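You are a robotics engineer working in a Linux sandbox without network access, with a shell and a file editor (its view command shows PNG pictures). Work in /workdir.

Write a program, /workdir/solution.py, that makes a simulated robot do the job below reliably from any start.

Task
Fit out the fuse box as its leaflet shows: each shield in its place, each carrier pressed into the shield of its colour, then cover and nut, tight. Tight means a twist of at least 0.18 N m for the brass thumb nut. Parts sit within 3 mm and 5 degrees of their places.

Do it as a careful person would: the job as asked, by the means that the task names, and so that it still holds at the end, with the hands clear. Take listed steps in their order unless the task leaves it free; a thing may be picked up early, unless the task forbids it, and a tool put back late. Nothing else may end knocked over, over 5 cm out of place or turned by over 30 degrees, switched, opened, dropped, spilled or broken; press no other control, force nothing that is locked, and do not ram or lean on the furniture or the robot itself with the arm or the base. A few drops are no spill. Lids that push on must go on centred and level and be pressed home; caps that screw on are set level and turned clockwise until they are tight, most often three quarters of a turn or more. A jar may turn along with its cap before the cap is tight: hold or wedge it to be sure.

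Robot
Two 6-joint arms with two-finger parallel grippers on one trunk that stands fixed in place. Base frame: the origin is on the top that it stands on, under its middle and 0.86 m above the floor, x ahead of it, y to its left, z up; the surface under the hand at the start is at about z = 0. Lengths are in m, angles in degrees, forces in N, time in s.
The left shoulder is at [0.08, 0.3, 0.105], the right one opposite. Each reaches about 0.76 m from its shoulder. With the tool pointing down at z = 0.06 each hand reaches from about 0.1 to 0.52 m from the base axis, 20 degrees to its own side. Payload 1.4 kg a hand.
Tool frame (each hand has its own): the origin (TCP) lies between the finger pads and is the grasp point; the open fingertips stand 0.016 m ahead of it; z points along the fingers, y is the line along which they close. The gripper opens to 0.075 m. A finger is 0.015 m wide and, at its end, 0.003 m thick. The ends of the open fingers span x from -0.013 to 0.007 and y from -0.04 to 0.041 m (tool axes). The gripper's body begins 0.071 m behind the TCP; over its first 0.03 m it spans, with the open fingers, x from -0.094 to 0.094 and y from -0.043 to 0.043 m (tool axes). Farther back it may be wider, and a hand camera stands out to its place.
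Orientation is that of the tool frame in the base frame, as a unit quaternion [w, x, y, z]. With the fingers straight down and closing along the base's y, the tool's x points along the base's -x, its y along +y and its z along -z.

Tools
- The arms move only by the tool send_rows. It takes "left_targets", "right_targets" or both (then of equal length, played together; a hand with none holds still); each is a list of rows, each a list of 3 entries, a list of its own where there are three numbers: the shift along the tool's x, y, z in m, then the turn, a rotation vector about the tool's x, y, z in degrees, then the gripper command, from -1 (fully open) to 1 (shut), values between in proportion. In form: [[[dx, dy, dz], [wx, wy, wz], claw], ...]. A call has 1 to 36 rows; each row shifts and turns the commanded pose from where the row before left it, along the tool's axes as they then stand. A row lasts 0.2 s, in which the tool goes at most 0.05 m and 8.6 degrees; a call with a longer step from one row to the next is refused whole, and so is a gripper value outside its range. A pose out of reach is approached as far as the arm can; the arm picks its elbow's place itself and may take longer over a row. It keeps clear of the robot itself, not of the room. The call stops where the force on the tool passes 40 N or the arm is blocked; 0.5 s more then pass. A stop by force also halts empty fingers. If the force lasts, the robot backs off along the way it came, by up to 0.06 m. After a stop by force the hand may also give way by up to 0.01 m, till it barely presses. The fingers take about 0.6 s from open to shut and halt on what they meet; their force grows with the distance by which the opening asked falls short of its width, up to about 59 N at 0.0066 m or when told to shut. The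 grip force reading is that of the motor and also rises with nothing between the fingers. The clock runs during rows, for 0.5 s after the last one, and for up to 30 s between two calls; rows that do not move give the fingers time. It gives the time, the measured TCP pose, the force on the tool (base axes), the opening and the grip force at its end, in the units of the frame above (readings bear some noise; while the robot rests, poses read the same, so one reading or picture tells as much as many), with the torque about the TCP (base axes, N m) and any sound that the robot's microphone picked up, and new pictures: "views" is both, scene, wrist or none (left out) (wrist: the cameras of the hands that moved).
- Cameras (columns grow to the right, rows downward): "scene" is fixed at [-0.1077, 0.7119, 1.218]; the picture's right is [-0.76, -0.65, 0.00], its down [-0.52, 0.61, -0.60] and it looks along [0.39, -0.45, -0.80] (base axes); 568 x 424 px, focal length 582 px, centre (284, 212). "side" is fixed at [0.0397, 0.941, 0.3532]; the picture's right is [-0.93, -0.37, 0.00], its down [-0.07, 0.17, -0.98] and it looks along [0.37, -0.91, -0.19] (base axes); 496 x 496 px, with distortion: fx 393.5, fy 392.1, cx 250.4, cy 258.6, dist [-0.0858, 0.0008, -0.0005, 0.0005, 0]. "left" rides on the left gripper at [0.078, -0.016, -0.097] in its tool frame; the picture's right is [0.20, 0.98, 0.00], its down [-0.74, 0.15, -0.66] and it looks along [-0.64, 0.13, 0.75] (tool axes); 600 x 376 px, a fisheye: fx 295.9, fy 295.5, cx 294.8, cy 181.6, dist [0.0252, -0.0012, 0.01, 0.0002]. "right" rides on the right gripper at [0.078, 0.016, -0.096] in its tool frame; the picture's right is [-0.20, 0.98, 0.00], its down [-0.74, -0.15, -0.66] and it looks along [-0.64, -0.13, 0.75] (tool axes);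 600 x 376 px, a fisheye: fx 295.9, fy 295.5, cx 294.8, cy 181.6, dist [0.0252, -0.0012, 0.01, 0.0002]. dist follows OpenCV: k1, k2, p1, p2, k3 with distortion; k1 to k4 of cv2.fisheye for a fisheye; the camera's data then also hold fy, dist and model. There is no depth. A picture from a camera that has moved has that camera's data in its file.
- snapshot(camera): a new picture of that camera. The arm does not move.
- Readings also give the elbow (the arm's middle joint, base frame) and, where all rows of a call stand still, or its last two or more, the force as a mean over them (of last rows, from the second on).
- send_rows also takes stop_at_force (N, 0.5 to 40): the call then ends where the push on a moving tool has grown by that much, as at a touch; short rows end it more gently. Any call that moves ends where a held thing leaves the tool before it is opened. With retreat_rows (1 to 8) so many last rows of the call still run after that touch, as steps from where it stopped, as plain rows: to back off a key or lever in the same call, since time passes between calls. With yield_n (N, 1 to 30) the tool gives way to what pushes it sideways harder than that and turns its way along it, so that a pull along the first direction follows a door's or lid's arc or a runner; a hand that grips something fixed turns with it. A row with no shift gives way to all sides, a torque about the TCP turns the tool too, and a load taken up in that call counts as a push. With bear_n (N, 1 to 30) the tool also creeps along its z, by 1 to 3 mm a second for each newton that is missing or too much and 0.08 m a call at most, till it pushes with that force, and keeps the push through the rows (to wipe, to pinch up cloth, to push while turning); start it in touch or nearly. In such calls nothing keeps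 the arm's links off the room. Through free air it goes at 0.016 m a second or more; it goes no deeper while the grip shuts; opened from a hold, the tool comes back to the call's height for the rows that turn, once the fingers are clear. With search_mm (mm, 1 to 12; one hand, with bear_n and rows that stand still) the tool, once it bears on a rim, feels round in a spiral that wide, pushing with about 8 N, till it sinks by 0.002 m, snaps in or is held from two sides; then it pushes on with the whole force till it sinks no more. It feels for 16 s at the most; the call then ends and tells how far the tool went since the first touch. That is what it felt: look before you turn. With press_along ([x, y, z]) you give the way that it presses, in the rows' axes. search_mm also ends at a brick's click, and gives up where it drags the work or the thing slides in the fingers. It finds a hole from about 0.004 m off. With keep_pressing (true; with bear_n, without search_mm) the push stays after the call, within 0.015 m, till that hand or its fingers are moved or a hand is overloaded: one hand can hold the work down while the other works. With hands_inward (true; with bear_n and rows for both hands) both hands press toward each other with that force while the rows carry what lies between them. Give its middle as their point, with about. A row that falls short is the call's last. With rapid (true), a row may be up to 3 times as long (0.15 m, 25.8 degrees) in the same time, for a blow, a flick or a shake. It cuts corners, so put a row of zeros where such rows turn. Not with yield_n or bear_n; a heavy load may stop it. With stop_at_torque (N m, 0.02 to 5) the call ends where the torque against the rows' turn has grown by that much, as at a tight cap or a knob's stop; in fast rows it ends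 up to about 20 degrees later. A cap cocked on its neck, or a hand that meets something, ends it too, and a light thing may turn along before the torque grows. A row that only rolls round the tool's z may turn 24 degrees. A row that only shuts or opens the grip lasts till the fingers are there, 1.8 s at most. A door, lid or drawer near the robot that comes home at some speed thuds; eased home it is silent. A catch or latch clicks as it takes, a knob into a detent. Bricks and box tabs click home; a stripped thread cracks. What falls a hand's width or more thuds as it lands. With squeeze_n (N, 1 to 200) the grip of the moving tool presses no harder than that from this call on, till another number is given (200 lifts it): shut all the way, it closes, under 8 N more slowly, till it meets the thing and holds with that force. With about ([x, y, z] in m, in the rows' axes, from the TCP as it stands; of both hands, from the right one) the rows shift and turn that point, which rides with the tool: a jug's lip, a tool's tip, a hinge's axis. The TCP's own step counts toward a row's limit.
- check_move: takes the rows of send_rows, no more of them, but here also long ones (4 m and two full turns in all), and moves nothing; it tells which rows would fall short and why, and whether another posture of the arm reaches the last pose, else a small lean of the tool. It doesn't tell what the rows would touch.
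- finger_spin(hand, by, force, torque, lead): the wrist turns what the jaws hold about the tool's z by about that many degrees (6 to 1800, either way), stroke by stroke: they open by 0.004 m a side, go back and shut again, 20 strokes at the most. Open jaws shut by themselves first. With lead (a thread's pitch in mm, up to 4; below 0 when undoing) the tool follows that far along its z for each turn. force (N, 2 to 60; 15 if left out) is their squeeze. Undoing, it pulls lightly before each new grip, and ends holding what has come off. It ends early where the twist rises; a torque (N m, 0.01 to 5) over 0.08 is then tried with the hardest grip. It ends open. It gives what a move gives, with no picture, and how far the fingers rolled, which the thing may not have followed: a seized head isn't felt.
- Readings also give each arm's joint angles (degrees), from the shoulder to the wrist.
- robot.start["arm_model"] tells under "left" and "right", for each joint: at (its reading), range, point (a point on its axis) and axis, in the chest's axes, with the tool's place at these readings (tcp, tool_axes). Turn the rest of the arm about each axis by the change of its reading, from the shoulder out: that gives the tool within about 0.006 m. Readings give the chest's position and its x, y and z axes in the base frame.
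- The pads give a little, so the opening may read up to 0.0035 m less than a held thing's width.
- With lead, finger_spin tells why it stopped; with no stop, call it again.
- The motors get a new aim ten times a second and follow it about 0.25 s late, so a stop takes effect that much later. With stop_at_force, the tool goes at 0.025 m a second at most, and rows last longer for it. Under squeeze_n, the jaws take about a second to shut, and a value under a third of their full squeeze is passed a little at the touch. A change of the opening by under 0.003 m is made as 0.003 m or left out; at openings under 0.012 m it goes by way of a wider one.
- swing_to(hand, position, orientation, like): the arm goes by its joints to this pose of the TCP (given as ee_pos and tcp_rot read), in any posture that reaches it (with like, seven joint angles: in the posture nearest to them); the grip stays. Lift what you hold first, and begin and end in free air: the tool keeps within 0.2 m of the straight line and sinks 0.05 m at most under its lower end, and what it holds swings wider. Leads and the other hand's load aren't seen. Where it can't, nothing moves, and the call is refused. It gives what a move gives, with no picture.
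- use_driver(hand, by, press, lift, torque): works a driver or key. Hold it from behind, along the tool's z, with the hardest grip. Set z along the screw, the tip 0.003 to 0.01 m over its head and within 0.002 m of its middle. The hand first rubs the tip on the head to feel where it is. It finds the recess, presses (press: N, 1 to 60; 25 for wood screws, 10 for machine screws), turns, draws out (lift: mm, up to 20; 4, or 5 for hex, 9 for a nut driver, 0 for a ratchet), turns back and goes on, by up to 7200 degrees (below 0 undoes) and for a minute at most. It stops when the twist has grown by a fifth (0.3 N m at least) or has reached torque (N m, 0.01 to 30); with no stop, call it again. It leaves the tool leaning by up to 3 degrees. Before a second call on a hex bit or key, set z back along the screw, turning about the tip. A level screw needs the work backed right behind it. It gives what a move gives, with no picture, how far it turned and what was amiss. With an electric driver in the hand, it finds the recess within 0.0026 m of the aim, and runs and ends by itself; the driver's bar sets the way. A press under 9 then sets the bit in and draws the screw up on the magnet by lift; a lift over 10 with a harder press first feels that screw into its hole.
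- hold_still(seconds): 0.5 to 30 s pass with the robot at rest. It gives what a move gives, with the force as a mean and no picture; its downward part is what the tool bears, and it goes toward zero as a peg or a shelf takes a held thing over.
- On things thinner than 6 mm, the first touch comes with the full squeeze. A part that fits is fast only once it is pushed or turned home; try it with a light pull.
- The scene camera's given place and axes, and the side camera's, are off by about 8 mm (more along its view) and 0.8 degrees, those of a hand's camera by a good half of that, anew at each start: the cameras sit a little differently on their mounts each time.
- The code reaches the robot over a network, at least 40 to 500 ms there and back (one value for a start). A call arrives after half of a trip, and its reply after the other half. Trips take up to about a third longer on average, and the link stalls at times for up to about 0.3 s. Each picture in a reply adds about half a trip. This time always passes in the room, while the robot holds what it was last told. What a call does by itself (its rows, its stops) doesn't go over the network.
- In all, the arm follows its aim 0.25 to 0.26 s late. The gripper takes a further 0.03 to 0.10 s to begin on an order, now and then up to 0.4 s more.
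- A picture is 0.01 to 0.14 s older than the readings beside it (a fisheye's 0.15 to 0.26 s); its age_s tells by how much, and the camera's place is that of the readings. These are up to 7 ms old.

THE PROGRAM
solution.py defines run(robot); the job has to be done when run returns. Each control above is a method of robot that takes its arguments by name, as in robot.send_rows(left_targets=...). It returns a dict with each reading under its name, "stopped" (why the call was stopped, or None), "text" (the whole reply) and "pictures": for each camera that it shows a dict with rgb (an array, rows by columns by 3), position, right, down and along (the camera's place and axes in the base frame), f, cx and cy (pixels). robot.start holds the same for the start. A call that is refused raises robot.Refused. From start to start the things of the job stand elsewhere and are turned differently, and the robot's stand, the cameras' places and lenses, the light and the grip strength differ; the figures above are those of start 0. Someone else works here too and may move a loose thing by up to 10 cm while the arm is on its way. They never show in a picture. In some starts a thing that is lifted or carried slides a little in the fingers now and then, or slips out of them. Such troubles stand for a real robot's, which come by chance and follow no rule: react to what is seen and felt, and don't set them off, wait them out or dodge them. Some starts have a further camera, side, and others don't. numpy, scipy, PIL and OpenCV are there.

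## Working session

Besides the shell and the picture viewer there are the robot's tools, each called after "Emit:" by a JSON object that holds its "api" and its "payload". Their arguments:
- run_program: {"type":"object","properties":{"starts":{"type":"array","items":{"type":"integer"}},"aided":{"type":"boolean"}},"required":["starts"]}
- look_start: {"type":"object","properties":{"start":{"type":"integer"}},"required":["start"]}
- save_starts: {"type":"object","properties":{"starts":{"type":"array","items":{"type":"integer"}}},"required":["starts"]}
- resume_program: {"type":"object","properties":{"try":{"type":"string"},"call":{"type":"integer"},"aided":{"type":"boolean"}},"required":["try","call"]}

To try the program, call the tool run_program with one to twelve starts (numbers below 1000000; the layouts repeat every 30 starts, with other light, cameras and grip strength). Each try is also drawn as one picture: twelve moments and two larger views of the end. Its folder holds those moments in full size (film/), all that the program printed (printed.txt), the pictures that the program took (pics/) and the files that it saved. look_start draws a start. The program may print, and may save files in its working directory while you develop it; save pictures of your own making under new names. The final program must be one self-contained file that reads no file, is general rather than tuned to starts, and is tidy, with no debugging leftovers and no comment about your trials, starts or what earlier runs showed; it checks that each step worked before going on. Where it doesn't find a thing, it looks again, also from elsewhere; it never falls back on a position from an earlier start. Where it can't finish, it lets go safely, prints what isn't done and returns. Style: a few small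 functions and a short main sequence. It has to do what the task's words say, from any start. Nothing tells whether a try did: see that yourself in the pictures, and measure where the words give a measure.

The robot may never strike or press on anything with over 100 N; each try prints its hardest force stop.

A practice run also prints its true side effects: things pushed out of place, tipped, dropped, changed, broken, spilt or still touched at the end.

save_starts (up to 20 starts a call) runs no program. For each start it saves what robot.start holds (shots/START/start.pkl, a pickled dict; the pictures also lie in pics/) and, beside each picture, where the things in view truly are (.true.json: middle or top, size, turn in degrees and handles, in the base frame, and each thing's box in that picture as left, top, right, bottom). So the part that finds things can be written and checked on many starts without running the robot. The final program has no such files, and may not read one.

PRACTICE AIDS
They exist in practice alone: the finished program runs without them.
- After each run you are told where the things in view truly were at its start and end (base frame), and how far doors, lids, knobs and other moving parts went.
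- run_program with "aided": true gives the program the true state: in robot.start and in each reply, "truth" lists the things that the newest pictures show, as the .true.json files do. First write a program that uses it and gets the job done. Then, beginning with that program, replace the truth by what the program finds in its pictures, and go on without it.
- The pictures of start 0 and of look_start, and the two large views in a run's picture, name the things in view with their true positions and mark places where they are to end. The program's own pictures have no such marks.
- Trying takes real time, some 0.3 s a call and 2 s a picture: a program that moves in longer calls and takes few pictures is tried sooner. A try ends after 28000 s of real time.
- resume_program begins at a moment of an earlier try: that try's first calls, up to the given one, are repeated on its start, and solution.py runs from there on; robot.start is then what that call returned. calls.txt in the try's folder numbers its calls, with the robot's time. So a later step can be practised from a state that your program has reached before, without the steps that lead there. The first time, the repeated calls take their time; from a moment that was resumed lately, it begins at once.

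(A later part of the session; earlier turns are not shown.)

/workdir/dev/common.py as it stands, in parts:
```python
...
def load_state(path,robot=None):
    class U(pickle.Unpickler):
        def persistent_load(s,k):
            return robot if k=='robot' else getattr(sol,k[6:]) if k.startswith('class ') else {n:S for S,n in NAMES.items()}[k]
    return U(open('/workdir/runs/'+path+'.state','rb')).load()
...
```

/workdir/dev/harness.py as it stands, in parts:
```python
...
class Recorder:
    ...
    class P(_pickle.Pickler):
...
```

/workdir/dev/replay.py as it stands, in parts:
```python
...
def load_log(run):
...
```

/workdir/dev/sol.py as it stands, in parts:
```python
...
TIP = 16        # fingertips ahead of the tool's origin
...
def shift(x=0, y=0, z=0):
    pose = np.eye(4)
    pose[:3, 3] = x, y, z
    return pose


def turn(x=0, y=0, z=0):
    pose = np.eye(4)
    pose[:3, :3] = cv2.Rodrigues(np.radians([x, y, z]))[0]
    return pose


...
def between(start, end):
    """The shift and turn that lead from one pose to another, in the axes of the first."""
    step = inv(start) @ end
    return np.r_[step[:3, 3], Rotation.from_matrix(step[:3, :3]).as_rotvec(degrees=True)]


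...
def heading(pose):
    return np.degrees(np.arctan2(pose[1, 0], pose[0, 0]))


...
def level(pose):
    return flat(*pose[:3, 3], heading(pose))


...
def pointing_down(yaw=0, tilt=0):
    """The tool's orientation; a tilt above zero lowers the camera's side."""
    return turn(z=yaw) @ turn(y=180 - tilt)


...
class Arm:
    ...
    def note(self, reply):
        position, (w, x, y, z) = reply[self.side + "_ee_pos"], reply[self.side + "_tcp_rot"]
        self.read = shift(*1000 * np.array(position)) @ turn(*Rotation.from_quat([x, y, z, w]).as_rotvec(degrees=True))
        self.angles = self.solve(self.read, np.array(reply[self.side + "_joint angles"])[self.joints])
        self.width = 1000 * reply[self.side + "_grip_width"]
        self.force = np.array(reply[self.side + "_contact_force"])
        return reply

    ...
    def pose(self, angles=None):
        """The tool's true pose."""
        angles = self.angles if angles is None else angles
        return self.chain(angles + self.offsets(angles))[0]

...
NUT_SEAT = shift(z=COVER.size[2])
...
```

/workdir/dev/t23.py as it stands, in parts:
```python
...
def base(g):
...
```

```bash
cd /workdir/runs; for s in 227 229 231 233 234 235 236 237 238; do echo == $s; grep -E ' strokes | stroke |AMISS.*nut' 034_start$s/notes.txt | sed -E 's/ +/ /g; s/None TRUE//; s/False/-/; s/\[-?[0-9.]+, -?[0-9.]+, (-?[0-9.]+)\]/\1/' | cut -c1-110; done
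```

```text
== 227
[578] AMISS the nut is no longer in the left hand
[621] strokes [-45. 15. 75. 135.] [ 2.7 0.6 1.7 -0.1 2. -0.8 3.2 -1.5]
[627] stroke 5.5 0.32 [ 1.2 -1. ] - 0.08 [-0.4 1.4 0.7] -45  [ 0.6 -0.4 5.5 137. 0. ]
[634] stroke 5.0 0.32 [-1. 0.9] - 0.03 [ 1.6 -0.4 2.1] -44  [ 0.6 -0.4 5.5 -43. 0. ]
[640] stroke 4.5 0.32 [ 0.2 -0.3] - 0.03 [ 2.7 -0.7 1.5] -45  [ 0.6 -0.4 4.5 136. 0. ]
[646] stroke 4.0 0.32 [-0.5 0.4] - 0.05 [3.1 0.3 3.2] -45  [ 0.6 -0.4 4.5 -44. 0. ]
[652] stroke 3.5 0.32 [ 0.3 -0.2] - 0.04 [ 2.1 0.9 -0.3] -44  [ 0.6 -0.4 3.5 136. 0. ]
[658] stroke 3.0 0.32 [ 0. -0.2] - 0.02 [ 2. 3. -0.8] -44  [ 0.6 -0.4 3.5 -42. 0. ]
[665] stroke 2.5 0.32 [-0.3 0.8] - 0.03 [1. 0.3 3.8] -44  [ 0.6 -0.4 2.5 142. 0. ]
[671] stroke 2.0 0.32 [ 0.1 -0.5] - 0.04 [ 1.9 3.1 -0.6] -44  [ 0.6 -0.4 2.5 -26. 0. ]
[677] stroke 1.5 0.32 [0. 0.1] - 0.02 [ 4. 4.4 -0.5] -44  [ 0.6 -0.4 1.5 172. 0. ]
[683] stroke 1.0 0.32 [ 0.2 -0.4] - 0.03 [3.2 3.8 0.1] -44  [-0.4 -0.3 1.5 28. 0. ]
[690] stroke 0.5 0.32 [-0.7 0.3] - 0.07 [ 1.9 4.4 -0.6] -44  [ -0.4 -0.3 1.5 -116. 0. ]
[696] stroke 0.0 0.32 [ 0.4 -0.2] - 0.02 [3.5 4.4 1.2] -44  [ 0.7 0.6 0.5 136. 0. ]
[703] stroke 0.0 0.32 [ 1.5 -0.2] - 0.24 [2.8 3.6 0.3] -43  [ 0.7 0.6 0.5 -6. 0. ]
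[710] AMISS the fingers did not close well on the nut
[732] strokes [-45. 15. 75. 135.] [ 0.5 1.4 0.3 -0.5 1.1 -1.8 2.6 -2. ]
[737] stroke 0.0 0.32 [-0.1 0.2] True -0.02 [ 1.5 -0.5 1.7] 127  [ -0. 0.6 0.5 -15. 0. ]
[744] stroke 0.0 0.29 [ 0.1 -0.2] True -0.2 [ 2.1 -0.4 2.4] 129  [ -0. 0.6 0.5 -16. 0. ]
== 229
[620] strokes [-45. 15. 75. 135.] [ 4.5 -0.9 4.6 -2.8 5.1 -3.4 6.5 -2.8]
[625] stroke 5.5 0.32 [0.1 0.1] - 0.04 [-1.4 -0.9 4.7] -44  [ -0.6 -0.3 5.5 139. 0. ]
[631] stroke 5.0 0.32 [-0.2 0.2] - 0.07 [ 0.1 -2.3 7. ] -44  [ -0.6 -0.3 5.5 -42. 0. ]
[637] stroke 4.5 0.32 [0. 0.2] - 0.01 [ 0.2 -2.9 5.2] -44  [ -0.6 -0.3 4.5 138. 0. ]
[643] stroke 4.0 0.32 [-0.1 -0.3] - 0.03 [-1.7 -0.9 7.1] -44  [ -0.6 -0.3 4.5 -42. 0. ]
[649] stroke 3.5 0.32 [ 0.5 -0.3] - 0.05 [-0.5 -0.8 8.3] -44  [ -0.6 -0.3 3.5 138. 0. ]
[655] stroke 3.0 0.32 [0.1 0.2] - 0.06 [-0.5 -1.7 8.1] -44  [ -0.6 -0.3 3.5 -43. 0. ]
[661] stroke 2.5 0.32 [-0.4 0.3] - 0.05 [1.5 0.3 3. ] -44  [ -0.6 -0.3 2.5 138. 0. ]
[667] stroke 2.0 0.32 [ 0.2 -0.4] - 0.02 [ 0.1 -2.5 5.2] -44  [ -0.6 -0.3 2.5 -42. 0. ]
[673] stroke 1.5 0.32 [0.1 0.1] - 0.07 [-0.4 -1.4 3.7] -44  [ -0.6 -0.3 1.5 138. 0. ]
[679] stroke 1.0 0.32 [-0.5 -0.1] - 0.01 [ 1. -1.2 3. ] -44  [ -0.6 -0.3 1.5 -42. 0. ]
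[685] stroke 0.5 0.32 [0. 0.1] - 0.06 [ 1.5 -1.8 0.7] -44  [ -0.6 -0.3 0.5 138. 0. ]
[691] stroke 0.1 0.32 [ 0.4 -0.3] True -0.05 [-0.5 1.7 -0.4] -11  [-0.6 -0.3 0.5 -9. 0. ]
[698] stroke 0.1 0.32 [ 0.1 -0.2] True -0.21 [ 1.6 -0.1 2.3] 132  [ -0.6 -0.3 0.5 -11. 0. ]
== 231
[569] AMISS the thread has not taken the nut
[583] AMISS the thread has not taken the nut
[597] AMISS the thread has not taken the nut
[627] strokes [-45. 15. 75. 135.] [ 2. 0.1 1.7 -1.8 3.3 -2.9 4.8 -2.1]
[633] stroke 5.5 0.32 [ 1.1 -0.2] - 0.07 [1.1 0.8 4. ] -44  [ 0.5 -0.1 5.5 138. 0. ]
[640] stroke 5.0 0.32 [-0.9 0.2] - 0.03 [ 1.2 -1.5 5.1] -45  [ 0.5 -0.1 5.5 -43. 0. ]
[646] stroke 4.5 0.32 [0.3 0. ] - 0.03 [ 0.6 -0.3 1.3] -44  [ 0.5 -0.1 4.5 137. 0. ]
[652] stroke 4.0 0.32 [-0.4 -0. ] - 0.06 [ 0.7 -1.2 0.9] -45  [ 0.5 -0.1 4.5 -44. 0. ]
[658] stroke 3.5 0.32 [ 0.4 -0. ] - 0.06 [ 1.5 -3.1 4. ] -45  [ 0.5 -0.1 3.5 135. 0. ]
[664] stroke 3.0 0.32 [ 0.3 -0.1] - 0.03 [ 0.8 -1. 3.5] -45  [ 0.5 -0.1 3.5 -45. 0. ]
[670] stroke 2.5 0.32 [ 0.1 -0. ] - 0.03 [ 1.3 -1.7 3.8] -45  [ 0.5 -0.1 2.5 135. 0. ]
[676] stroke 2.0 0.32 [-0.3 0.1] - 0.05 [ 2.4 -1.8 3.9] -45  [ 0.5 -0.1 2.5 -45. 0. ]
[682] stroke 1.5 0.32 [ 0.4 -0.3] - 0.05 [ 2.2 -0.3 -0.1] -45  [ 0.5 -0.1 1.5 135. 0. ]
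[688] stroke 1.0 0.32 [0.1 0.3] - 0.07 [ 2.3 -0.8 0.2] -45  [ 0.5 -0.1 1.5 -45. 0. ]
[694] stroke 0.5 0.32 [-0.1 -0.1] - 0.05 [ 0.9 -1.1 1.3] -45  [ 0.5 -0.1 0.5 135. 0. ]
[700] stroke 0.1 0.32 [-0.4 -0.1] True -0.05 [0.5 1.1 0.1] -9  [ 0.3 0.9 0.5 -9. 0. ]
[708] stroke 0.1 0.32 [-0.7 0. ] True -0.16 [ 2.9 -1.2 2. ] 132  [ 0.3 0.9 0.5 -12. 0. ]
== 233
[518] AMISS the nut is no longer in the right hand
[544] AMISS the thread has not taken the nut
[574] strokes [-45. 15. 75. 135.] [ 2.4 0.3 1.8 -0.5 2.5 -1.9 3.7 -2.1]
[580] stroke 5.5 0.32 [ 0.9 -0.3] - 0.03 [0.6 0.4 3.7] -44  [ 0.5 0.7 5.5 137. 0. ]
[586] stroke 5.0 0.32 [-0.4 0.2] - 0.03 [-1.5 -0.3 -0.2] -44  [ 0.5 0.7 5.5 -43. 0. ]
[592] stroke 4.5 0.32 [-0.3 -0.1] - 0.05 [-0.9 -0.4 4.6] -44  [ 0.5 0.7 4.5 136. 0. ]
[599] stroke 4.0 0.32 [ 1. -0.2] - 0.07 [-0.2 0.6 1.5] -44  [ 0.5 0.7 4.5 -43. 0. ]
[605] stroke 3.5 0.32 [-0.2 -0.2] - 0.06 [-0.4 -2.5 6.5] -44  [ 0.5 0.7 3.5 136. 0. ]
[611] stroke 3.0 0.32 [-0. 0.2] - 0.03 [ 0. -1. 1.8] -44  [ 0.5 0.7 3.5 -44. 0. ]
[617] stroke 2.5 0.32 [-0.1 -0.1] - 0.02 [-1.7 -3.9 4.2] -44  [ 0.5 0.7 2.5 136. 0. ]
[623] stroke 2.0 0.32 [ 0.1 -0.5] - 0.02 [-0.5 -1.7 3.9] -44  [ 0.5 0.7 2.5 -44. 0. ]
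[629] stroke 1.5 0.32 [0.1 0.3] - 0.04 [-2.6 -2.7 9.7] -44  [ 0.5 0.7 1.5 136. 0. ]
[635] stroke 1.0 0.32 [-0. 0.4] - 0.04 [-2.8 -4.7 3.7] -44  [ 0.5 0.7 1.5 -44. 0. ]
[641] stroke 0.5 0.32 [-0. -0.2] - 0.06 [-6.3 -4.4 7.1] -44  [ -0.6 -0.4 0.5 144. 0. ]
[648] stroke 0.0 0.32 [-0.6 0.6] - 0.25 [ 0.2 1. -0.7] -43  [-0.5 0.6 0.5 -7. 0. ]
[655] stroke 0.0 0.32 [0. 1.8] True -0.08 [ 1.7 -1.5 0.8] 122  [-0. -0.1 0.5 -9. 0. ]
[660] AMISS the nut is not where it should be
[686] strokes [-30. 25. 80. 135.] [11.8 0.9 11.3 2.4 10.4 1.4 11.1 0.5]
[691] stroke 0.0 0.32 [-0.1 0.2] True -0.13 [ 2.1 -0.1 1.5] 132  [ -0. -0.1 0.5 -12. 0. ]
[698] stroke 0.0 0.29 [-0.7 -0.1] True -0.11 [ 2.9 -1. 2.2] 131  [ -0. -0.1 0.5 -13. 0. ]
== 234
[586] strokes [-45. 15. 75. 135.] [ 3. -1.6 1.9 -3.2 2.9 -3.4 5.1 -3.8]
[591] stroke 5.5 0.32 [ 0.5 -0.3] - 0.08 [-0.1 -1.1 4.8] -44  [ -0.8 -0.4 5.5 139. 0. ]
[598] stroke 5.0 0.32 [-0.7 0.5] - 0.06 [-1. 1. 2.1] -45  [ -0.8 -0.4 5.5 -43. 0. ]
[605] stroke 4.5 0.32 [-0.9 0.4] - 0.03 [ 0.1 -0.1 5.3] -44  [ -0.8 -0.4 4.5 137. 0. ]
[611] stroke 4.0 0.32 [ 0.5 -0.2] - 0.04 [-0.7 0.8 0.4] -44  [ -0.8 -0.4 4.5 -43. 0. ]
[617] stroke 3.5 0.32 [-0.4 0.1] - 0.06 [ 0.7 -0.8 3. ] -44  [ -0.8 -0.4 3.5 137. 0. ]
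[623] stroke 3.0 0.32 [ 0. -0.2] - 0.06 [-1. -0.1 4.1] -44  [ -0.8 -0.4 3.5 -43. 0. ]
[629] stroke 2.5 0.32 [ 0.5 -0.2] - 0.04 [ 0.5 -1.1 3.5] -44  [ 0.2 -0.4 2.5 137. 0. ]
[636] stroke 2.0 0.32 [-0.7 0.2] - 0.03 [-0.7 -0.3 3.5] -44  [ 0.2 -0.4 2.5 -43. 0. ]
[642] stroke 1.5 0.32 [-0.1 0.2] - 0.05 [ 0. -1.9 2.2] -45  [ 0.2 -0.4 1.5 136. 0. ]
[648] stroke 1.0 0.32 [0.1 0. ] - 0.03 [-1.9 0.2 0.7] -44  [ 0.2 -0.4 1.5 -43. 0. ]
[654] stroke 0.5 0.32 [-0.1 -0.3] - 0.04 [ 0. -0.2 2.2] -44  [ 0.2 -0.4 0.5 138. 0. ]
[660] stroke 0.1 0.32 [0.4 0.1] True -0.01 [ 0.2 0.1 -0.4] -16  [ 0.2 -0.4 0.5 -14. 0. ]
[667] stroke 0.1 0.32 [-0.2 -0.1] True -0.16 [0.9 0.3 2.8] 129  [ 0.2 -0.4 0.5 -15. 0. ]
== 235
[553] AMISS the nut is no longer in the left hand
[594] strokes [-45. 15. 75. 135.] [-2.4 1.7 -3.3 0.1 -1.9 -0.5 -0.3 0.4]
[599] stroke 5.5 0.32 [ 0.5 -0.2] - 0.07 [-0.4 -1.1 5.6] -44  [ 0.2 0.5 5.5 97. 0. ]
[605] stroke 5.0 0.32 [-0.6 0.1] - 0.06 [ 0.1 -1.7 4. ] -45  [ 0.2 0.5 5.5 -85. 0. ]
[612] stroke 4.5 0.32 [ 0.7 -0.8] - 0.08 [ 1.7 -0.5 5.8] -44  [ 0.2 0.5 4.5 95. 0. ]
[618] stroke 4.0 0.32 [-0.2 0.5] - 0.07 [ 2. -1.5 5.9] -45  [ 0.2 0.5 4.5 -85. 0. ]
[624] stroke 3.5 0.32 [0.1 0. ] - 0.04 [ 0.1 -1.5 5.7] -45  [ 0.2 0.5 3.5 94. 0. ]
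[630] stroke 3.0 0.32 [-0.2 -0.5] - 0.06 [ 0.2 -0.6 4.8] -45  [ 0.2 0.5 3.5 -86. 0. ]
[636] stroke 2.5 0.32 [0.3 0.2] - 0.02 [-0.7 -1.7 4.8] -45  [ 0.2 0.5 2.5 94. 0. ]
[642] stroke 2.0 0.32 [ 0.2 -0. ] - 0.02 [ 1.9 -0.1 4.1] -45  [ 0.2 0.5 2.5 -86. 0. ]
[649] stroke 1.5 0.32 [-0.7 0.7] - 0.04 [ 0.5 -2. 9.4] -45  [-0.1 -0.4 1.5 94. 0. ]
[656] stroke 1.0 0.32 [ 0.2 -1. ] - 0.03 [-1. -1.6 8.8] -45  [ -0.1 -0.4 1.5 -87. 0. ]
[662] stroke 0.5 0.32 [0.2 0.1] - 0.06 [-0.6 -1.3 3.9] -45  [-0.1 -0.4 0.5 94. 0. ]
[668] stroke 0.2 0.32 [-0.2 0. ] True -0.05 [ 1.7 -0.4 1.2] 30  [ -0.1 -0.4 0.5 -10. 0. ]
[676] stroke 0.2 0.32 [-0.8 0.7] True 0.02 [ 0.4 0.7 -0.2] 130  [ -0.1 -0.4 0.5 -17. 0. ]
== 236
[572] AMISS the nut is no longer in the left hand
[613] strokes [-45. 15. 75. 135.] [ 5.5 -0.9 5.1 -2.2 6.5 -4.2 7.5 -3.7]
[618] stroke 5.5 0.32 [-0. 0.] - 0.06 [ 1.4 -0.7 5. ] -45  [ 0. -0.4 5.5 -151. 0. ]
[624] stroke 5.0 0.32 [ 0. -0.2] - 0.02 [-0.2 -1.7 1. ] -44  [ 0. -0.4 5.5 29. 0. ]
[630] stroke 4.5 0.32 [ 0.5 -0. ] - 0.04 [ 0.3 -1.8 3.4] -45  [ 0. -0.4 4.5 -152. 0. ]
[636] stroke 4.0 0.32 [-0.4 0.2] - 0.06 [ 2.7 -0.1 2.6] -45  [ 0. -0.4 4.5 28. 0. ]
[642] stroke 3.5 0.32 [-0. 0.2] - 0.05 [-1.2 -0.4 3.2] -45  [ 0. -0.4 3.5 -152. 0. ]
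[648] stroke 3.0 0.32 [ 0.6 -0.4] - 0.05 [ 1.1 -0.4 4.3] -45  [ 0. -0.4 3.5 27. 0. ]
[654] stroke 2.5 0.32 [-0.4 0.2] - 0.06 [ 3.7 -1.5 -0.5] -45  [ 0. -0.4 2.5 -153. 0. ]
[660] stroke 2.0 0.32 [-0.2 0.1] - 0.08 [ 2.7 -1.2 -0.2] -45  [ 0. -0.4 2.5 27. 0. ]
[666] stroke 1.5 0.32 [ 0.2 -0. ] - 0.04 [-0.6 -0.7 -0.9] -45  [ 0. -0.4 1.5 -153. 0. ]
[672] stroke 1.0 0.32 [-0.5 0.2] - 0.05 [ 1.8 -1.3 0. ] -45  [ 0. -0.4 1.5 27. 0. ]
[678] stroke 0.5 0.32 [ 0.1 -0.2] - 0.04 [ 0.5 -1.4 0.7] -45  [ 0. -0.4 0.5 -153. 0. ]
[684] stroke 0.0 0.32 [0. 0.1] True -0.02 [-0.8 0.2 -0.8] -31  [ 0. -0.4 0.5 41. 0. ]
[691] stroke 0.0 0.32 [-0.3 -0.2] True -0.14 [ 2.8 -0.6 1.4] 132  [ 0. -0.4 0.5 37. 0. ]
== 237
[570] AMISS the thread has not taken the nut
[600] strokes [-45. 15. 75. 135.] [ 2.3 0.3 1.5 -0.6 2.4 -2.2 3.4 -2.3]
[605] stroke 5.5 0.32 [0.5 0. ] - 0.08 [-0.1 0.7 5.2] -45  [ -0.5 0.6 5.5 149. 0. ]
[611] stroke 5.0 0.32 [-0.4 0.3] - 0.03 [ 0.1 -0.3 3.2] -44  [ -0.5 0.6 5.5 -30. 0. ]
[617] stroke 4.5 0.32 [-0.1 0.3] - 0.02 [-1.2 -1. 4.3] -44  [ -0.5 0.6 4.5 150. 0. ]
[623] stroke 4.0 0.32 [-0.1 -0.2] - 0.02 [-2.1 1.2 0.5] -44  [ -0.5 0.6 4.5 -30. 0. ]
[629] stroke 3.5 0.32 [0.1 0.1] - 0.04 [ 2.4 -0.5 1.7] -45  [ -0.5 0.6 3.5 150. 0. ]
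[635] stroke 3.0 0.32 [ 0.5 -0.3] - 0.02 [ 1.3 -0.5 0.7] -44  [ -0.5 0.6 3.5 -29. 0. ]
[641] stroke 2.5 0.32 [-0.5 0.1] - 0.03 [ 0.3 -0.1 4.3] -45  [ -0.5 0.6 2.5 151. 0. ]
[648] stroke 2.0 0.32 [ 0.8 -0.4] - 0.02 [-0.8 1. 0.8] -44  [ -0.5 0.6 2.5 -29. 0. ]
[655] stroke 1.5 0.32 [-0.6 0.7] - 0.06 [0.2 0.4 0.4] -44  [ -0.5 0.6 1.5 151. 0. ]
[662] stroke 1.0 0.32 [0.2 0.7] - 0.06 [ 2.1 -1.5 0.9] -45  [ -0.5 0.6 1.5 -30. 0. ]
[668] stroke 0.5 0.32 [-0.5 0.1] - 0.05 [ 1.2 -0.8 4.8] -45  [ -0.5 0.6 0.5 149. 0. ]
[674] stroke 0.1 0.32 [0.4 0.2] True -0.04 [-1.3 1.7 -2.8] -15  [-0.5 0.6 0.5 -1. 0. ]
[682] stroke 0.1 0.32 [ 0.4 -0.7] True -0.07 [ 2.4 -0.2 2.3] 133  [-0.5 0.6 0.5 -7. 0. ]
== 238
[542] AMISS the thread has not taken the nut
[556] AMISS the thread has not taken the nut
[586] strokes [-45. 15. 75. 135.] [ 1.7 -0.4 0.5 -0.8 0.6 -1.2 0.8 -0.6]
[591] stroke 5.5 0.32 [-0.4 0.2] - 0.03 [-0.4 1.9 2.8] -44  [ -0.6 -0.4 5.5 138. 0. ]
[597] stroke 5.0 0.32 [0. 0.] - 0.04 [-0.1 0.8 3.9] -45  [ -0.6 -0.4 5.5 -43. 0. ]
[603] stroke 4.5 0.32 [-0.3 0.2] - 0.03 [0.1 0. 5.9] -44  [ -0.6 -0.4 4.5 137. 0. ]
[609] stroke 4.0 0.32 [ 0.1 -0.3] - 0.06 [-0.4 -2.4 6.7] -45  [ -0.6 -0.4 4.5 -44. 0. ]
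[615] stroke 3.5 0.32 [ 0.6 -0.1] - 0.03 [ 0.9 -0.9 6.3] -45  [ -0.6 -0.4 3.5 136. 0. ]
[621] stroke 3.0 0.32 [-0.3 -0.1] - 0.01 [-0.9 -0.1 3.7] -44  [ -0.6 -0.4 3.5 -45. 0. ]
[627] stroke 2.5 0.32 [0. 0.1] - 0.05 [-1.1 -1.3 5.8] -45  [ -0.6 -0.4 2.5 136. 0. ]
[633] stroke 2.0 0.32 [ 0.1 -0.2] - 0.05 [-1.2 -1.8 5.1] -45  [ -0.6 -0.4 2.5 -45. 0. ]
[639] stroke 1.5 0.32 [0.5 0.1] - 0.06 [0.3 0. 0.8] -45  [ -0.6 -0.4 1.5 136. 0. ]
[645] stroke 1.0 0.32 [-0.4 -0.1] - 0.03 [-1.1 -3.3 10.1] -45  [ -0.6 -0.4 1.5 -45. 0. ]
[651] stroke 0.5 0.32 [-0.2 -0.1] - 0.02 [-0.1 -0.1 5.1] -45  [ -0.6 -0.4 0.5 135. 0. ]
[657] stroke 0.0 0.32 [0.3 0.1] True 0.03 [-0.4 -0.1 1. ] -44  [ -0.6 -0.4 0.5 -43. 0. ]
[664] stroke 0.0 0.32 [ 0.1 -0. ] True -0.1 [1.1 0.6 1.7] 129  [ -0.6 -0.4 0.5 -50. 0. ]
```

```bash
cd /workdir/dev; cat > t64.py <<'E'
from common import *
run=sys.argv[1];b=load_state(run+'/cover');a=b.left
for i,(n,k,r) in enumerate(load_log(run)):
    if int(sys.argv[2])<=i<=int(sys.argv[3]) and 'left_ee_pos' in r:
        a.angles=a.zero;a.note(r);P=inv(level(b.base.pose)@NUT_SEAT)@a.pose()@shift(z=TIP)@pointing_down()
        t=[t for t in r.get('truth',[]) if t['name'].endswith('base')]
        print(i,n[:5],len(k.get('left_targets',[])),{x:y for x,y in k.items() if 'targets' not in x and n=='send_rows'},P[:3,3],'%.0f'%heading(P),'%.1f'%a.width,a.force,r['left_moment'],(t[0]['centre'],t[0]['yaw'],t[0]['tilt']) if t else '')
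E
python t64.py 034_start230 564 634
```

```text
564 send_ 1 {} [-1.   0.7  8.5] 0 24.3 [ 0.2  0.2 -1.8] [0.0, -0.06, 0.02] ([0.213, 0.189, 0.044], -94.0, 0)
565 send_ 4 {'bear_n': 3, 'press_along': [-0.00030871244772074134, 0.0035744003853063833, 0.9999935641585449]} [-1.   0.6  8.3] 0 24.2 [ 1.1 -0.6  2.8] [0.11, 0.21, 0.04] ([0.213, 0.189, 0.044], -94.0, 0)
566 swing 0 {} [-0.8  0.5  8.3] 0 24.2 [1.  0.1 0.1] [0.05, 0.24, 0.03] ([0.213, 0.189, 0.044], -94.0, 0)
567 send_ 8 {} [-1.   2.7  8.2] -39 24.2 [-0.7 -2.1  4.6] [0.0, -0.04, 0.04] ([0.213, 0.189, 0.044], -94.0, 0)
568 send_ 2 {} [ 2.8 -0.9  9.7] -40 24.2 [ -0.6   0.8 -16.2] [0.08, -0.16, 0.06] ([0.21, 0.186, 0.045], -95.0, 0)
569 send_ 2 {} [3.3 0.1 8.4] -40 24.2 [ 1.6 -1.3  2.3] [0.08, 0.16, 0.05] ([0.21, 0.186, 0.044], -95.0, 0)
570 send_ 2 {} [ 3.6 -0.2  8.4] -40 35.2 [-0.4  0.1  0. ] [0.04, -0.02, 0.01] ([0.21, 0.186, 0.044], -95.0, 0)
573 send_ 1 {'rapid': True} [1.2 1.2 8.4] -44 35.2 [ 0.7 -0.8  0.8] [0.03, 0.0, 0.05] ([0.21, 0.186, 0.044], -95.0, 0)
574 send_ 1 {} [-0.5  0.8  7.5] -45 35.2 [-1.2  0.3  0.5] [-0.01, -0.01, -0.02] ([0.21, 0.186, 0.044], -95.0, 0)
575 send_ 1 {'views': 'wrist'} [-0.6  0.8  7.4] -45 35.2 [-0.5 -0.6 -0.2] [0.0, 0.01, 0.02] ([0.21, 0.186, 0.044], -95.0, 0)
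576 send_ 3 {'rapid': True} [ 4.1 -1.9  7.7] 15 35.2 [-1.   1.3 -1.8] [0.02, 0.02, -0.02] ([0.21, 0.186, 0.044], -95.0, 0)
577 send_ 1 {} [ 4.  -0.7  7.5] 15 35.2 [-1.4  0.5 -0.4] [0.0, -0.03, 0.05] ([0.21, 0.186, 0.044], -95.0, 0)
578 send_ 1 {'views': 'wrist'} [ 4.1 -0.7  7.5] 15 35.2 [-0.6  0.1 -0.4] [0.02, 0.04, -0.02] ([0.21, 0.186, 0.044], -95.0, 0)
579 send_ 4 {'rapid': True} [ 4.  -2.1  7.6] 75 35.2 [-0.6 -0.8  0.2] [-0.01, 0.01, -0.02] ([0.21, 0.186, 0.044], -95.0, 0)
580 send_ 1 {} [ 3.7 -1.9  7.9] 75 35.2 [ 1.2 -1.4  0.7] [0.02, -0.02, 0.03] ([0.21, 0.186, 0.044], -95.0, 0)
581 send_ 1 {'views': 'wrist'} [ 3.4 -1.9  7.7] 75 35.2 [ 0.6 -0.4  0.3] [0.02, 0.01, -0.02] ([0.21, 0.186, 0.044], -95.0, 0)
582 send_ 4 {'rapid': True} [ 6.4 -0.9  7.9] 135 35.2 [ 1.   0.  -0.1] [-0.01, -0.03, 0.01] ([0.21, 0.186, 0.044], -95.0, 0)
583 send_ 1 {} [ 5.4 -2.5  8. ] 135 35.2 [ 1.4 -1.3  0.9] [0.02, 0.02, -0.05] ([0.21, 0.186, 0.044], -95.0, 0)
584 send_ 1 {'views': 'wrist'} [ 4.9 -3.   7.9] 135 35.2 [ 0.9 -0.9  0.4] [-0.01, 0.01, 0.0] ([0.21, 0.186, 0.044], -95.0, 0)
585 send_ 1 {'rapid': True} [ 5.4 -2.3  7.5] 135 35.2 [-1.2  0.9 -0.8] [0.02, 0.02, 0.03] ([0.21, 0.186, 0.044], -95.0, 0)
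586 send_ 1 {} [ 5.8 -1.9  8.1] 135 35.2 [-1.   1.2 -1.1] [-0.01, 0.0, -0.02] ([0.21, 0.186, 0.044], -95.0, 0)
587 send_ 1 {'views': 'wrist'} [ 5.8 -1.8  8. ] 135 35.2 [-0.8  0.6 -0.1] [0.02, 0.0, -0.04] ([0.21, 0.186, 0.044], -95.0, 0)
588 send_ 1 {} [ 6.2 -1.8  7.7] 135 35.2 [ 0.2 -0.3 -0.5] [0.0, -0.01, -0.03] ([0.21, 0.186, 0.044], -95.0, 0)
589 send_ 2 {'squeeze_n': 200} [ 6.3 -1.6  8.1] 135 24.2 [-1.1  2.   0.3] [-0.33, -0.11, -0.01] ([0.21, 0.186, 0.044], -95.0, 0)
590 send_ 36 {'stop_at_torque': 0.32} [ 4.6 -1.1  8.3] -44 24.1 [ 0.  -0.3  4.7] [-0.12, 0.0, 0.06] ([0.21, 0.186, 0.044], -95.0, 0)
591 send_ 2 {} [ 4.4 -1.1  8.5] -44 35.1 [-1.  -0.5  0.1] [0.01, 0.02, 0.0] ([0.21, 0.186, 0.044], -95.0, 0)
592 send_ 9 {'rapid': True} [ 7.1 -1.   7.6] 135 35.1 [ 1.8 -0.4  0.9] [0.02, 0.01, -0.01] ([0.21, 0.186, 0.044], -95.0, 0)
593 send_ 1 {} [ 6.2 -3.   8.2] 135 35.1 [-0.5  0.2 -1.1] [-0.01, -0.04, -0.02] ([0.21, 0.186, 0.044], -95.0, 0)
594 send_ 1 {'views': 'wrist'} [ 6.1 -3.   8.2] 135 35.1 [-0.8 -0.4 -0.9] [0.01, -0.04, 0.0] ([0.21, 0.186, 0.044], -95.0, 0)
595 send_ 2 {'squeeze_n': 200} [ 6.3 -2.5  8.2] 135 24.2 [ 0.6 -0.7  1.5] [0.11, 0.03, 0.0] ([0.21, 0.186, 0.044], -95.0, 0)
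596 send_ 36 {'stop_at_torque': 0.32} [ 3.9 -0.1  8.5] -44 24.0 [-0.3  1.   0.1] [-0.25, -0.25, 0.03] ([0.21, 0.186, 0.044], -95.0, 0)
597 send_ 2 {} [4.2 0.2 8.4] -45 36.0 [-0.6  0.6 -0.8] [0.01, -0.03, 0.01] ([0.21, 0.186, 0.044], -95.0, 0)
598 send_ 9 {'rapid': True} [ 7.5 -1.8  8.7] 135 36.0 [ 2.  -0.7  0.8] [-0.02, -0.05, -0.03] ([0.21, 0.186, 0.044], -95.0, 0)
599 send_ 1 {} [ 7.6 -1.7  8.8] 135 36.0 [ 1.   0.1 -0.9] [-0.01, 0.01, -0.01] ([0.21, 0.186, 0.044], -95.0, 0)
600 send_ 1 {'views': 'wrist'} [ 7.6 -1.8  8.8] 135 36.0 [ 1.2 -0.1  1.4] [0.02, -0.02, -0.05] ([0.21, 0.186, 0.044], -95.0, 0)
601 send_ 2 {'squeeze_n': 200} [ 7.1 -2.4  8.5] 135 24.0 [-1.3  1.  -0.2] [-0.11, -0.08, 0.01] ([0.21, 0.186, 0.044], -95.0, 0)
602 send_ 36 {'stop_at_torque': 0.32} [ 4.1 -0.2  9.2] -44 23.9 [0.1 0.5 0.5] [-0.19, -0.28, 0.06] ([0.21, 0.186, 0.044], -95.0, 0)
603 send_ 2 {} [4.2 0.1 9.4] -45 35.9 [-0.8 -0.2  0.1] [0.02, -0.03, 0.03] ([0.21, 0.186, 0.044], -95.0, 0)
604 send_ 10 {'rapid': True} [ 7.4 -1.9 10.1] 134 35.9 [ 1.1 -1.  -0.1] [0.0, 0.02, -0.04] ([0.21, 0.186, 0.044], -95.0, 0)
605 send_ 1 {} [ 7.  -2.7  8.6] 135 35.9 [-1.6  1.  -0.5] [0.02, 0.02, 0.02] ([0.21, 0.186, 0.044], -95.0, 0)
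606 send_ 1 {'views': 'wrist'} [ 6.9 -2.7  8.6] 135 35.9 [ 0.4 -0.7  0.3] [0.06, -0.02, -0.02] ([0.21, 0.186, 0.044], -95.0, 0)
607 send_ 1 {} [ 6.7 -2.8  8.4] 135 35.9 [0.8 0.4 1.1] [0.0, -0.01, 0.01] ([0.21, 0.186, 0.044], -95.0, 0)
608 send_ 2 {'squeeze_n': 200} [ 7.2 -2.4  8.3] 135 23.9 [-1.9 -0.3 -0.9] [0.05, 0.07, -0.04] ([0.21, 0.186, 0.044], -95.0, 0)
609 send_ 36 {'stop_at_torque': 0.32} [5.3 1.6 8.9] -45 23.9 [ 4.   0.3 -5.9] [0.04, -0.01, 0.05] ([0.211, 0.184, 0.044], -96.0, 0)
610 send_ 2 {} [5.8 1.6 8.6] -45 35.9 [-0.2  0.1 -1.1] [-0.01, -0.02, 0.0] ([0.211, 0.184, 0.044], -96.0, 0)
611 send_ 9 {'rapid': True} [ 8.4 -1.7 10.5] 135 35.9 [ 1.5 -0.6  0.7] [0.02, -0.06, -0.04] ([0.211, 0.184, 0.044], -96.0, 0)
612 send_ 1 {} [ 7.  -1.4  9.9] 135 35.9 [-0.5 -0.2  0.3] [-0.02, 0.02, 0.03] ([0.211, 0.184, 0.044], -96.0, 0)
613 send_ 1 {'views': 'wrist'} [ 6.9 -1.5  9.9] 135 35.9 [-0.3 -0.4  0.2] [-0.01, 0.0, 0.01] ([0.211, 0.184, 0.044], -96.0, 0)
614 send_ 1 {} [ 7.3 -1.3  7.8] 135 35.9 [-0.9 -0.3  0.1] [0.0, 0.03, 0.02] ([0.211, 0.184, 0.044], -96.0, 0)
615 send_ 2 {'squeeze_n': 200} [ 8.5 -1.   7.3] 135 23.9 [-1.2  0.9 -0.8] [-0.03, -0.03, 0.0] ([0.211, 0.184, 0.044], -96.0, 0)
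616 send_ 36 {'stop_at_torque': 0.32} [10.4  3.4  8.8] -45 23.9 [ 4.1 -1.5 -6.9] [0.07, -0.07, 0.06] ([0.214, 0.18, 0.045], -100.0, 0)
617 send_ 2 {} [10.9  5.2  7.9] -45 35.9 [ 0.2  0.  -0.4] [-0.02, -0.01, 0.01] ([0.215, 0.18, 0.044], -100.0, 0)
618 send_ 9 {'rapid': True} [ 8.8 -0.1 11.9] 134 35.9 [ 1.7 -0.7 -0.6] [-0.01, -0.02, -0.04] ([0.215, 0.18, 0.044], -100.0, 0)
619 send_ 1 {} [ 9.2 -0.7  9.8] 135 36.0 [-0.8 -0.7  0.3] [0.01, 0.03, 0.03] ([0.215, 0.18, 0.044], -100.0, 0)
620 send_ 1 {'views': 'wrist'} [ 9.3 -0.9  9.7] 135 36.0 [0.9 0.4 0.7] [0.01, 0.01, -0.05] ([0.215, 0.18, 0.044], -100.0, 0)
621 send_ 1 {} [12.5  0.2  7.8] 135 35.9 [ 0.1  0.2 -1.6] [0.0, -0.03, -0.03] ([0.215, 0.18, 0.044], -100.0, 0)
622 send_ 2 {'squeeze_n': 200} [14.6  1.7  8. ] 135 23.9 [-1.5  0.9 -0.4] [-0.12, -0.1, 0.01] ([0.215, 0.18, 0.044], -100.0, 0)
623 send_ 36 {'stop_at_torque': 0.32} [15.9  6.8  9.4] -45 23.9 [ 4.3 -0.3 -7.6] [0.01, -0.04, 0.02] ([0.217, 0.174, 0.044], -104.0, 0)
624 send_ 2 {} [15.8  7.3  9.4] -45 35.9 [ 0.4 -0.7  0.7] [-0.01, 0.01, -0.03] ([0.217, 0.174, 0.044], -104.0, 0)
625 send_ 10 {'rapid': True} [16.5  1.3 13.3] 134 35.9 [-1.1  0.3 -0.4] [-0.04, -0.02, 0.02] ([0.217, 0.174, 0.044], -104.0, 0)
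626 send_ 1 {} [14.5  2.4  9.6] 135 36.0 [ 1.2 -1.8  1.5] [-0.01, 0.0, -0.01] ([0.217, 0.174, 0.044], -104.0, 0)
627 send_ 1 {'views': 'wrist'} [14.5  2.4  9.6] 135 36.0 [ 0.8 -1.5  0.9] [0.0, -0.01, 0.01] ([0.217, 0.174, 0.044], -104.0, 0)
628 send_ 1 {} [17.6  2.6  7.2] 135 35.9 [-1.2  1.  -1.1] [0.0, 0.01, -0.04] ([0.217, 0.174, 0.044], -104.0, 0)
629 send_ 2 {'squeeze_n': 200} [19.4  5.5  7. ] 135 24.1 [-1.1 -0.5  0.6] [-0.02, -0.01, 0.02] ([0.217, 0.174, 0.044], -104.0, 0)
630 send_ 36 {'stop_at_torque': 0.32} [23.5 10.6 10.4] -45 23.9 [  4.   -0.9 -10.3] [-0.01, -0.21, 0.07] ([0.222, 0.168, 0.045], -110.0, 1)
631 send_ 2 {} [25.1 12.5  8.9] -45 35.9 [ 0.   0.  -0.4] [0.0, -0.01, 0.01] ([0.223, 0.167, 0.044], -110.0, 0)
632 send_ 9 {'rapid': True} [22.6  4.1 14.7] 134 36.0 [ 2.1 -0.3  1.6] [-0.04, -0.06, -0.04] ([0.223, 0.167, 0.044], -110.0, 0)
633 send_ 1 {} [22.2  4.5 13.8] 135 35.9 [ 0.8 -0.5 11.5] [-0.14, -0.15, -0.02] ([0.223, 0.167, 0.044], -110.0, 0)
634 send_ 1 {'views': 'wrist'} [22.2  4.4 13.8] 135 35.9 [ 0.6  1.1 11.3] [-0.12, -0.14, 0.0] ([0.223, 0.167, 0.044], -110.0, 0)
```

```bash
cd /workdir/dev; cat > t65.py <<'E'
from common import *
for s in sys.argv[1:]:
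  run='034_start'+s;b=load_state(run+'/cover');a=b.left;C=None;out=[];texts=set()
  for i,(n,k,r) in enumerate(load_log(run)):
    if i<500 or 'left_ee_pos' not in r: continue
    a.angles=a.zero;a.note(r)
    if n=='swing_to' and k['hand']=='left':
        w,x,y,z=k['orientation'];C=shift(*1000*np.array(k['position']))@turn(*Rotation.from_quat([x,y,z,w]).as_rotvec(degrees=True))
    elif 'left_targets' in k and C is not None:
        for sh,tu,_ in k['left_targets']: C=C@shift(*1000*np.array(sh))@turn(*tu)
        if k.get('rapid') and len(k['left_targets'])>7: out.append('%s'%(a.read-C)[:3,3])
        if k.get('rapid') or 'stop_at_torque' in k: texts.add(r['text'].split('\n')[0][:150])
  print(s,*out);print('   ',*list(texts)[:4],sep='\n    ')
E
python t65.py 227 229 230 233 238
```

```text
227 [-0.3 -1.  -0.4] [ 0.2 -1.5 -0.6] [-0.3 -3.  -0.1] [-1.4 -4.2 -1.1] [-1.  -5.1 -0.8] [-2.2 -3.7 -2.1] [-2.3 -5.2 -1.4] [-2.7 -6.7 -2.7] [-2.6 -6.4 -2. ] [-2.6 -7.9 -1.1] [-3.2 -7.6 -3. ] [-3.7 -9.  -1.4] [27.7 -3.1 -4.4]
   
    time: 1140.3
    time: 997.9
    time: 994.1
    time: 900.9
229 [ 0.4 -0.9  0. ] [ 0.2 -1.1  0.2] [-0.3 -0.1 -0.1] [-1.1  0.6 -1.4] [-1.7  1.3  0.3] [-2.1  0.5 -0.7] [-1.1  0.6 -1.2] [-2.   1.7 -0.9] [-2.6  1.4 -0.8] [-4.2  1.7 -0.8] [-4.3  2.8 -1. ] [ 1.1 -0.9  0. ]
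   
    time: 1089.9
    time: 1009.4
    time: 998.5
    time: 969.4
230 [ 0.9 -0.7 -0.1] [ 0.3 -1.1  1.2] [ 0.2 -0.4  2.9] [-0.3 -1.9  3.5] [ 0.1 -0.9  5.2] [-1.6 -3.3  6.8] [-2.  -3.6  8.4] [-4.2 -3.9  9.4] [-0.7 -2.3  9.7] [-1.6 -4.1 11.1] [ -44.9 -203.  -131.2] [ -45.9 -202.7 -130.1]
   
    time: 1460.5
    time: 1107.4
    time: 1304.1
    time: 1496.0
233 [ 1.8  0.3 -0.1] [ 2.  -1.2  1.6] [2.6 1.6 1.2] [3.  2.3 1.2] [3.8 1.9 1.7] [4.8 1.9 2.4] [4.8 2.  2.8] [6.9 3.3 3. ] [9.4 3.1 3.8] [7.  2.8 4.7] [7.9 3.7 4.6] [9.9 4.8 4.9]
   
    time: 783.5
    time: 823.5
    time: 923.5
    time: 992.5
238 [ 1.1  0.  -0.4] [ 1.  -0.7  0. ] [ 1.4 -0.1  0.6] [ 1.5  1.1 -0.1] [ 1.8  1.  -0.4] [ 0.5  1.3 -0.3] [ 1.   1.5 -0.4] [1.4 1.2 0.7] [0.6 1.4 0.1] [ 1.8  0.9 -0.3] [ 1.7  2.8 -0.1] [1.  1.  0.2]
   
    time: 914.3
    time: 983.1
    time: 1026.0
    time: 994.7
```

```bash
cd /workdir/dev; cat > t65.py <<'E'
from common import *
for s in sys.argv[1:]:
 for H in range(3):
  run='034_start'+s;b=load_state(run+'/cover');a=b.left;C=None;out=[];rot=[]
  for i,(n,k,r) in enumerate(load_log(run)):
    if i<500 or 'left_ee_pos' not in r: continue
    a.angles=a.zero;a.note(r)
    if n=='swing_to' and k['hand']=='left':
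        w,x,y,z=k['orientation'];C=shift(*1000*np.array(k['position']))@turn(*Rotation.from_quat([x,y,z,w]).as_rotvec(degrees=True))
    elif 'left_targets' in k and C is not None:
        for sh,tu,_ in k['left_targets']:
            sh,tu=1000*np.array(sh),np.array(tu)
            C=C@[shift(*sh)@turn(*tu),turn(*tu)@shift(*sh),shift(*sh/2)@turn(*tu/2)@shift(*sh/2)@turn(*tu/2)][H]
        if k.get('rapid') and len(k['left_targets'])>7: out.append('%s'%(a.read-C)[:3,3]);rot.append('%s'%between(C,a.read)[3:])
  print(s,H,*out[:9:2]);
  if H==0: print('   rot',*rot[:9:2])
E
python t65.py 227 229 230 233 238; python - <<'E'
from common import *
L=load_log('034_start230')
for i in (609,610,611): print(i,L[i][2]['text'][:900],'\n',np.array([np.r_[1000*np.array(a),b] for a,b,c in L[i][1]['left_targets']])[:10])
E
```

```text
227 0 [-0.3 -1.  -0.4] [-0.3 -3.  -0.1] [-1.  -5.1 -0.8] [-2.3 -5.2 -1.4] [-2.6 -6.4 -2. ]
   rot [0.  0.  0.8] [ 0.2 -0.1  0.4] [ 0.4 -0.2  0.5] [ 0.2 -0.1  0.6] [ 0.1 -0.2  0.5]
227 1 [-4.8  0.1 -0. ] [-9.6 -0.3  0.6] [-15.   -0.8   0.2] [-20.6   0.5  -0.1] [-25.2   0.7  -0.3]
227 2 [-1.5 -0.6 -0.3] [-2.6 -2.1  0.1] [-4.5 -3.8 -0.5] [-6.8 -3.4 -1.1] [-8.2 -4.2 -1.6]
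229 0 [ 0.4 -0.9  0. ] [-0.3 -0.1 -0.1] [-1.7  1.3  0.3] [-1.1  0.6 -1.2] [-2.6  1.4 -0.8]
   rot [-0.  -0.1  0.4] [-0.2 -0.1  0.1] [-0.1 -0.   0.1] [-0.   0.1  0.1] [-0.1 -0.  -0. ]
229 1 [-1.  -2.4  0.1] [-1.7 -3.3  0.1] [-3.1 -3.8  0.5] [-2.6 -6.5 -0.9] [-4.3 -7.7 -0.4]
229 2 [ 0.1 -1.2  0. ] [-0.7 -0.9 -0. ] [-2.1  0.1  0.4] [-1.6 -1.1 -1.1] [-3.2 -0.9 -0.7]
230 0 [ 0.9 -0.7 -0.1] [ 0.2 -0.4  2.9] [ 0.1 -0.9  5.2] [-2.  -3.6  8.4] [-0.7 -2.3  9.7]
   rot [ 0.2 -0.3  0.5] [ 0.2 -0.3  0.7] [ 0.3 -0.1  0.9] [0.6 0.6 0.7] [-0.  -0.7  0.7]
230 1 [-2.4  0.5 -0.2] [-4.7  1.6  2.8] [-6.4  1.7  5.1] [-9.7 -0.5  8.4] [188.8   8.1  53.3]
230 2 [ 0.1 -0.4 -0.1] [-1.   0.2  2.9] [-1.4 -0.1  5.1] [-3.8 -2.7  8.4] [46.9  1.  20.5]
233 0 [ 1.8  0.3 -0.1] [2.6 1.6 1.2] [3.8 1.9 1.7] [4.8 2.  2.8] [9.4 3.1 3.8]
   rot [ 0.1 -0.1  0.2] [ 0.1 -0.1  0.2] [ 0.1 -0.1 -0.3] [0.1 0.  0.1] [ 0.   0.3 -0.4]
233 1 [ 2.8  5.5 -0.2] [ 5.  13.1  1. ] [ 7.5 19.8  1.4] [ 9.9 26.6  2.4] [15.7 34.4  3.3]
233 2 [ 2.2  1.6 -0.1] [3.4 4.4 1.1] [5.  6.3 1.6] [6.5 8.1 2.7] [11.4 10.8  3.7]
238 0 [ 1.1  0.  -0.4] [ 1.4 -0.1  0.6] [ 1.8  1.  -0.4] [ 1.   1.5 -0.4] [0.6 1.4 0.1]
   rot [ 0.1 -0.1  0.4] [ 0.1 -0.3  0.9] [ 0.  -0.2  1. ] [ 0.  -0.2  0.8] [-0.1 -0.3  0.7]
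238 1 [ 3.6 -2.3  0. ] [ 7.  -5.4  1.2] [10.1 -7.1  0.3] [12.  -9.5  0.5] [ 14.5 -12.6   1.1]
238 2 [ 1.7 -0.6 -0.3] [ 2.7 -1.5  0.7] [ 3.7 -1.1 -0.2] [ 3.6 -1.5 -0.2] [ 3.9 -2.4  0.4]
609 time: 1055.7
left_ee_pos: [0.2266, 0.184, 0.1082]
left_tcp_rot: [0.0, 0.935, 0.355, 0.009]
left_contact_force: [4.0, 0.3, -5.9]
left_moment: [0.04, -0.01, 0.05]
left_grip_width: 0.0239
left_grip_force: 51.7
left_joint angles: [48.2, -16.9, 0.0, 122.8, 73.6, 90.9, -90.3]
left_elbow: [0.0221, 0.3421, 0.3578]
right_ee_pos: [0.254, -0.2577, 0.3236]
right_tcp_rot: [0.411, -0.03, 0.909, 0.06]
right_contact_force: [-0.7, -0.7, -0.3]
right_moment: [-0.02, 0.02, 0.0]
right_grip_width: 0.0
right_grip_force: 0.1
right_joint angles: [11.5, -33.0, 0.0, 88.8, 75.0, 90.9, 7.2]
right_elbow: [-0.0611, -0.3249, 0.3271]
left joints allow a turn about the tool's z of: [20.0, -230.0]
chest position: [-0.0, 0.0001, 0.105]
chest axes: [[1.0, 0.0, -0.0001], [0.0, 1.0, 0.0], [0.0001, 0.0, 1.0]] 
 [[ 0.3 -0.  -2.5 -0.1 -0.2  5.4]
 [ 0.   0.1  0.   0.  -0.   5. ]
 [ 0.1  0.1  0.   0.  -0.   5. ]
 [ 0.1  0.1  0.   0.  -0.   5. ]
 [ 0.1  0.1  0.   0.  -0.   5. ]
 [ 0.1  0.   0.   0.  -0.   5. ]
 [ 0.1  0.   0.   0.  -0.   5. ]
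 [ 0.1  0.   0.   0.  -0.   5. ]
 [ 0.1  0.   0.   0.  -0.   5. ]
 [ 0.1  0.   0.   0.  -0.   5. ]]
610 time: 1057.5
left_ee_pos: [0.2265, 0.1835, 0.1079]
left_tcp_rot: [0.001, 0.935, 0.354, 0.011]
left_contact_force: [-0.2, 0.1, -1.1]
left_mean force: [0.51, 0.22, -0.29]
left_moment: [-0.01, -0.02, 0.0]
left_grip_width: 0.0359
left_grip_force: 0.1
left_joint angles: [48.4, -16.8, 0.0, 122.9, 73.5, 91.1, -90.1]
left_elbow: [0.0221, 0.3421, 0.3578]
right_ee_pos: [0.2542, -0.2577, 0.3236]
right_tcp_rot: [0.411, -0.03, 0.909, 0.06]
right_contact_force: [1.2, -1.0, 0.2]
right_mean force: [0.05, -0.11, 0.29]
right_moment: [-0.03, 0.01, 0.0]
right_grip_width: 0.0
right_grip_force: 0.1
right_joint angles: [11.5, -33.0, 0.0, 88.8, 75.0, 90.9, 7.2]
right_elbow: [-0.0611, -0.3249, 0.3271]
left joints allow a turn about the tool's z of: [20.0, -230.0]
chest position: [-0.0, 0.0001, 0.105]
chest axes: [[1.0, 0.0, 0.0], [0.0, 1.0, 0.0], [0.0, 0.0, 1.0]] 
 [[ 0. -0.  0.  0. -0.  0.]
 [ 0. -0.  0.  0. -0.  0.]]
611 time: 1060.1
left_ee_pos: [0.2239, 0.1812, 0.1094]
left_tcp_rot: [0.005, -0.349, 0.937, -0.001]
left_contact_force: [1.5, -0.6, 0.7]
left_moment: [0.02, -0.06, -0.04]
left_grip_width: 0.0359
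left_grip_force: 0.0
left_joint angles: [24.8, -12.5, 0.0, 119.2, 72.8, 90.3, 65.6]
left_elbow: [0.026, 0.3161, 0.363]
right_ee_pos: [0.2542, -0.2577, 0.3237]
right_tcp_rot: [0.411, -0.03, 0.909, 0.06]
right_contact_force: [0.0, -0.6, -0.3]
right_moment: [-0.03, 0.04, -0.02]
right_grip_width: 0.0
right_grip_force: 0.0
right_joint angles: [11.5, -33.0, 0.0, 88.8, 75.0, 90.9, 7.2]
right_elbow: [-0.0611, -0.3249, 0.3271]
left joints allow a turn about the tool's z of: [200.0, -50.0]
chest position: [-0.0, 0.0001, 0.105]
chest axes: [[1.0, 0.0, 0.0], [0.0, 1.0, 0.0], [0.0, 0.0, 1.0]] 
 [[ -0.4  -0.3  -1.2  -0.    0.  -20.1]
 [ -0.3  -0.4   0.1  -0.    0.  -20. ]
 [ -0.1  -0.4   0.1  -0.    0.  -20. ]
 [ -0.5  -0.3   0.1  -0.    0.  -20. ]
 [ -0.3  -0.4   0.1  -0.    0.  -20. ]
 [ -0.1  -0.4   0.   -0.    0.  -20. ]
 [ -0.4  -0.    0.   -0.    0.  -20. ]
 [ -0.3  -0.1   0.   -0.    0.  -20. ]
 [ -0.2  -0.2   0.   -0.    0.  -20. ]]
```

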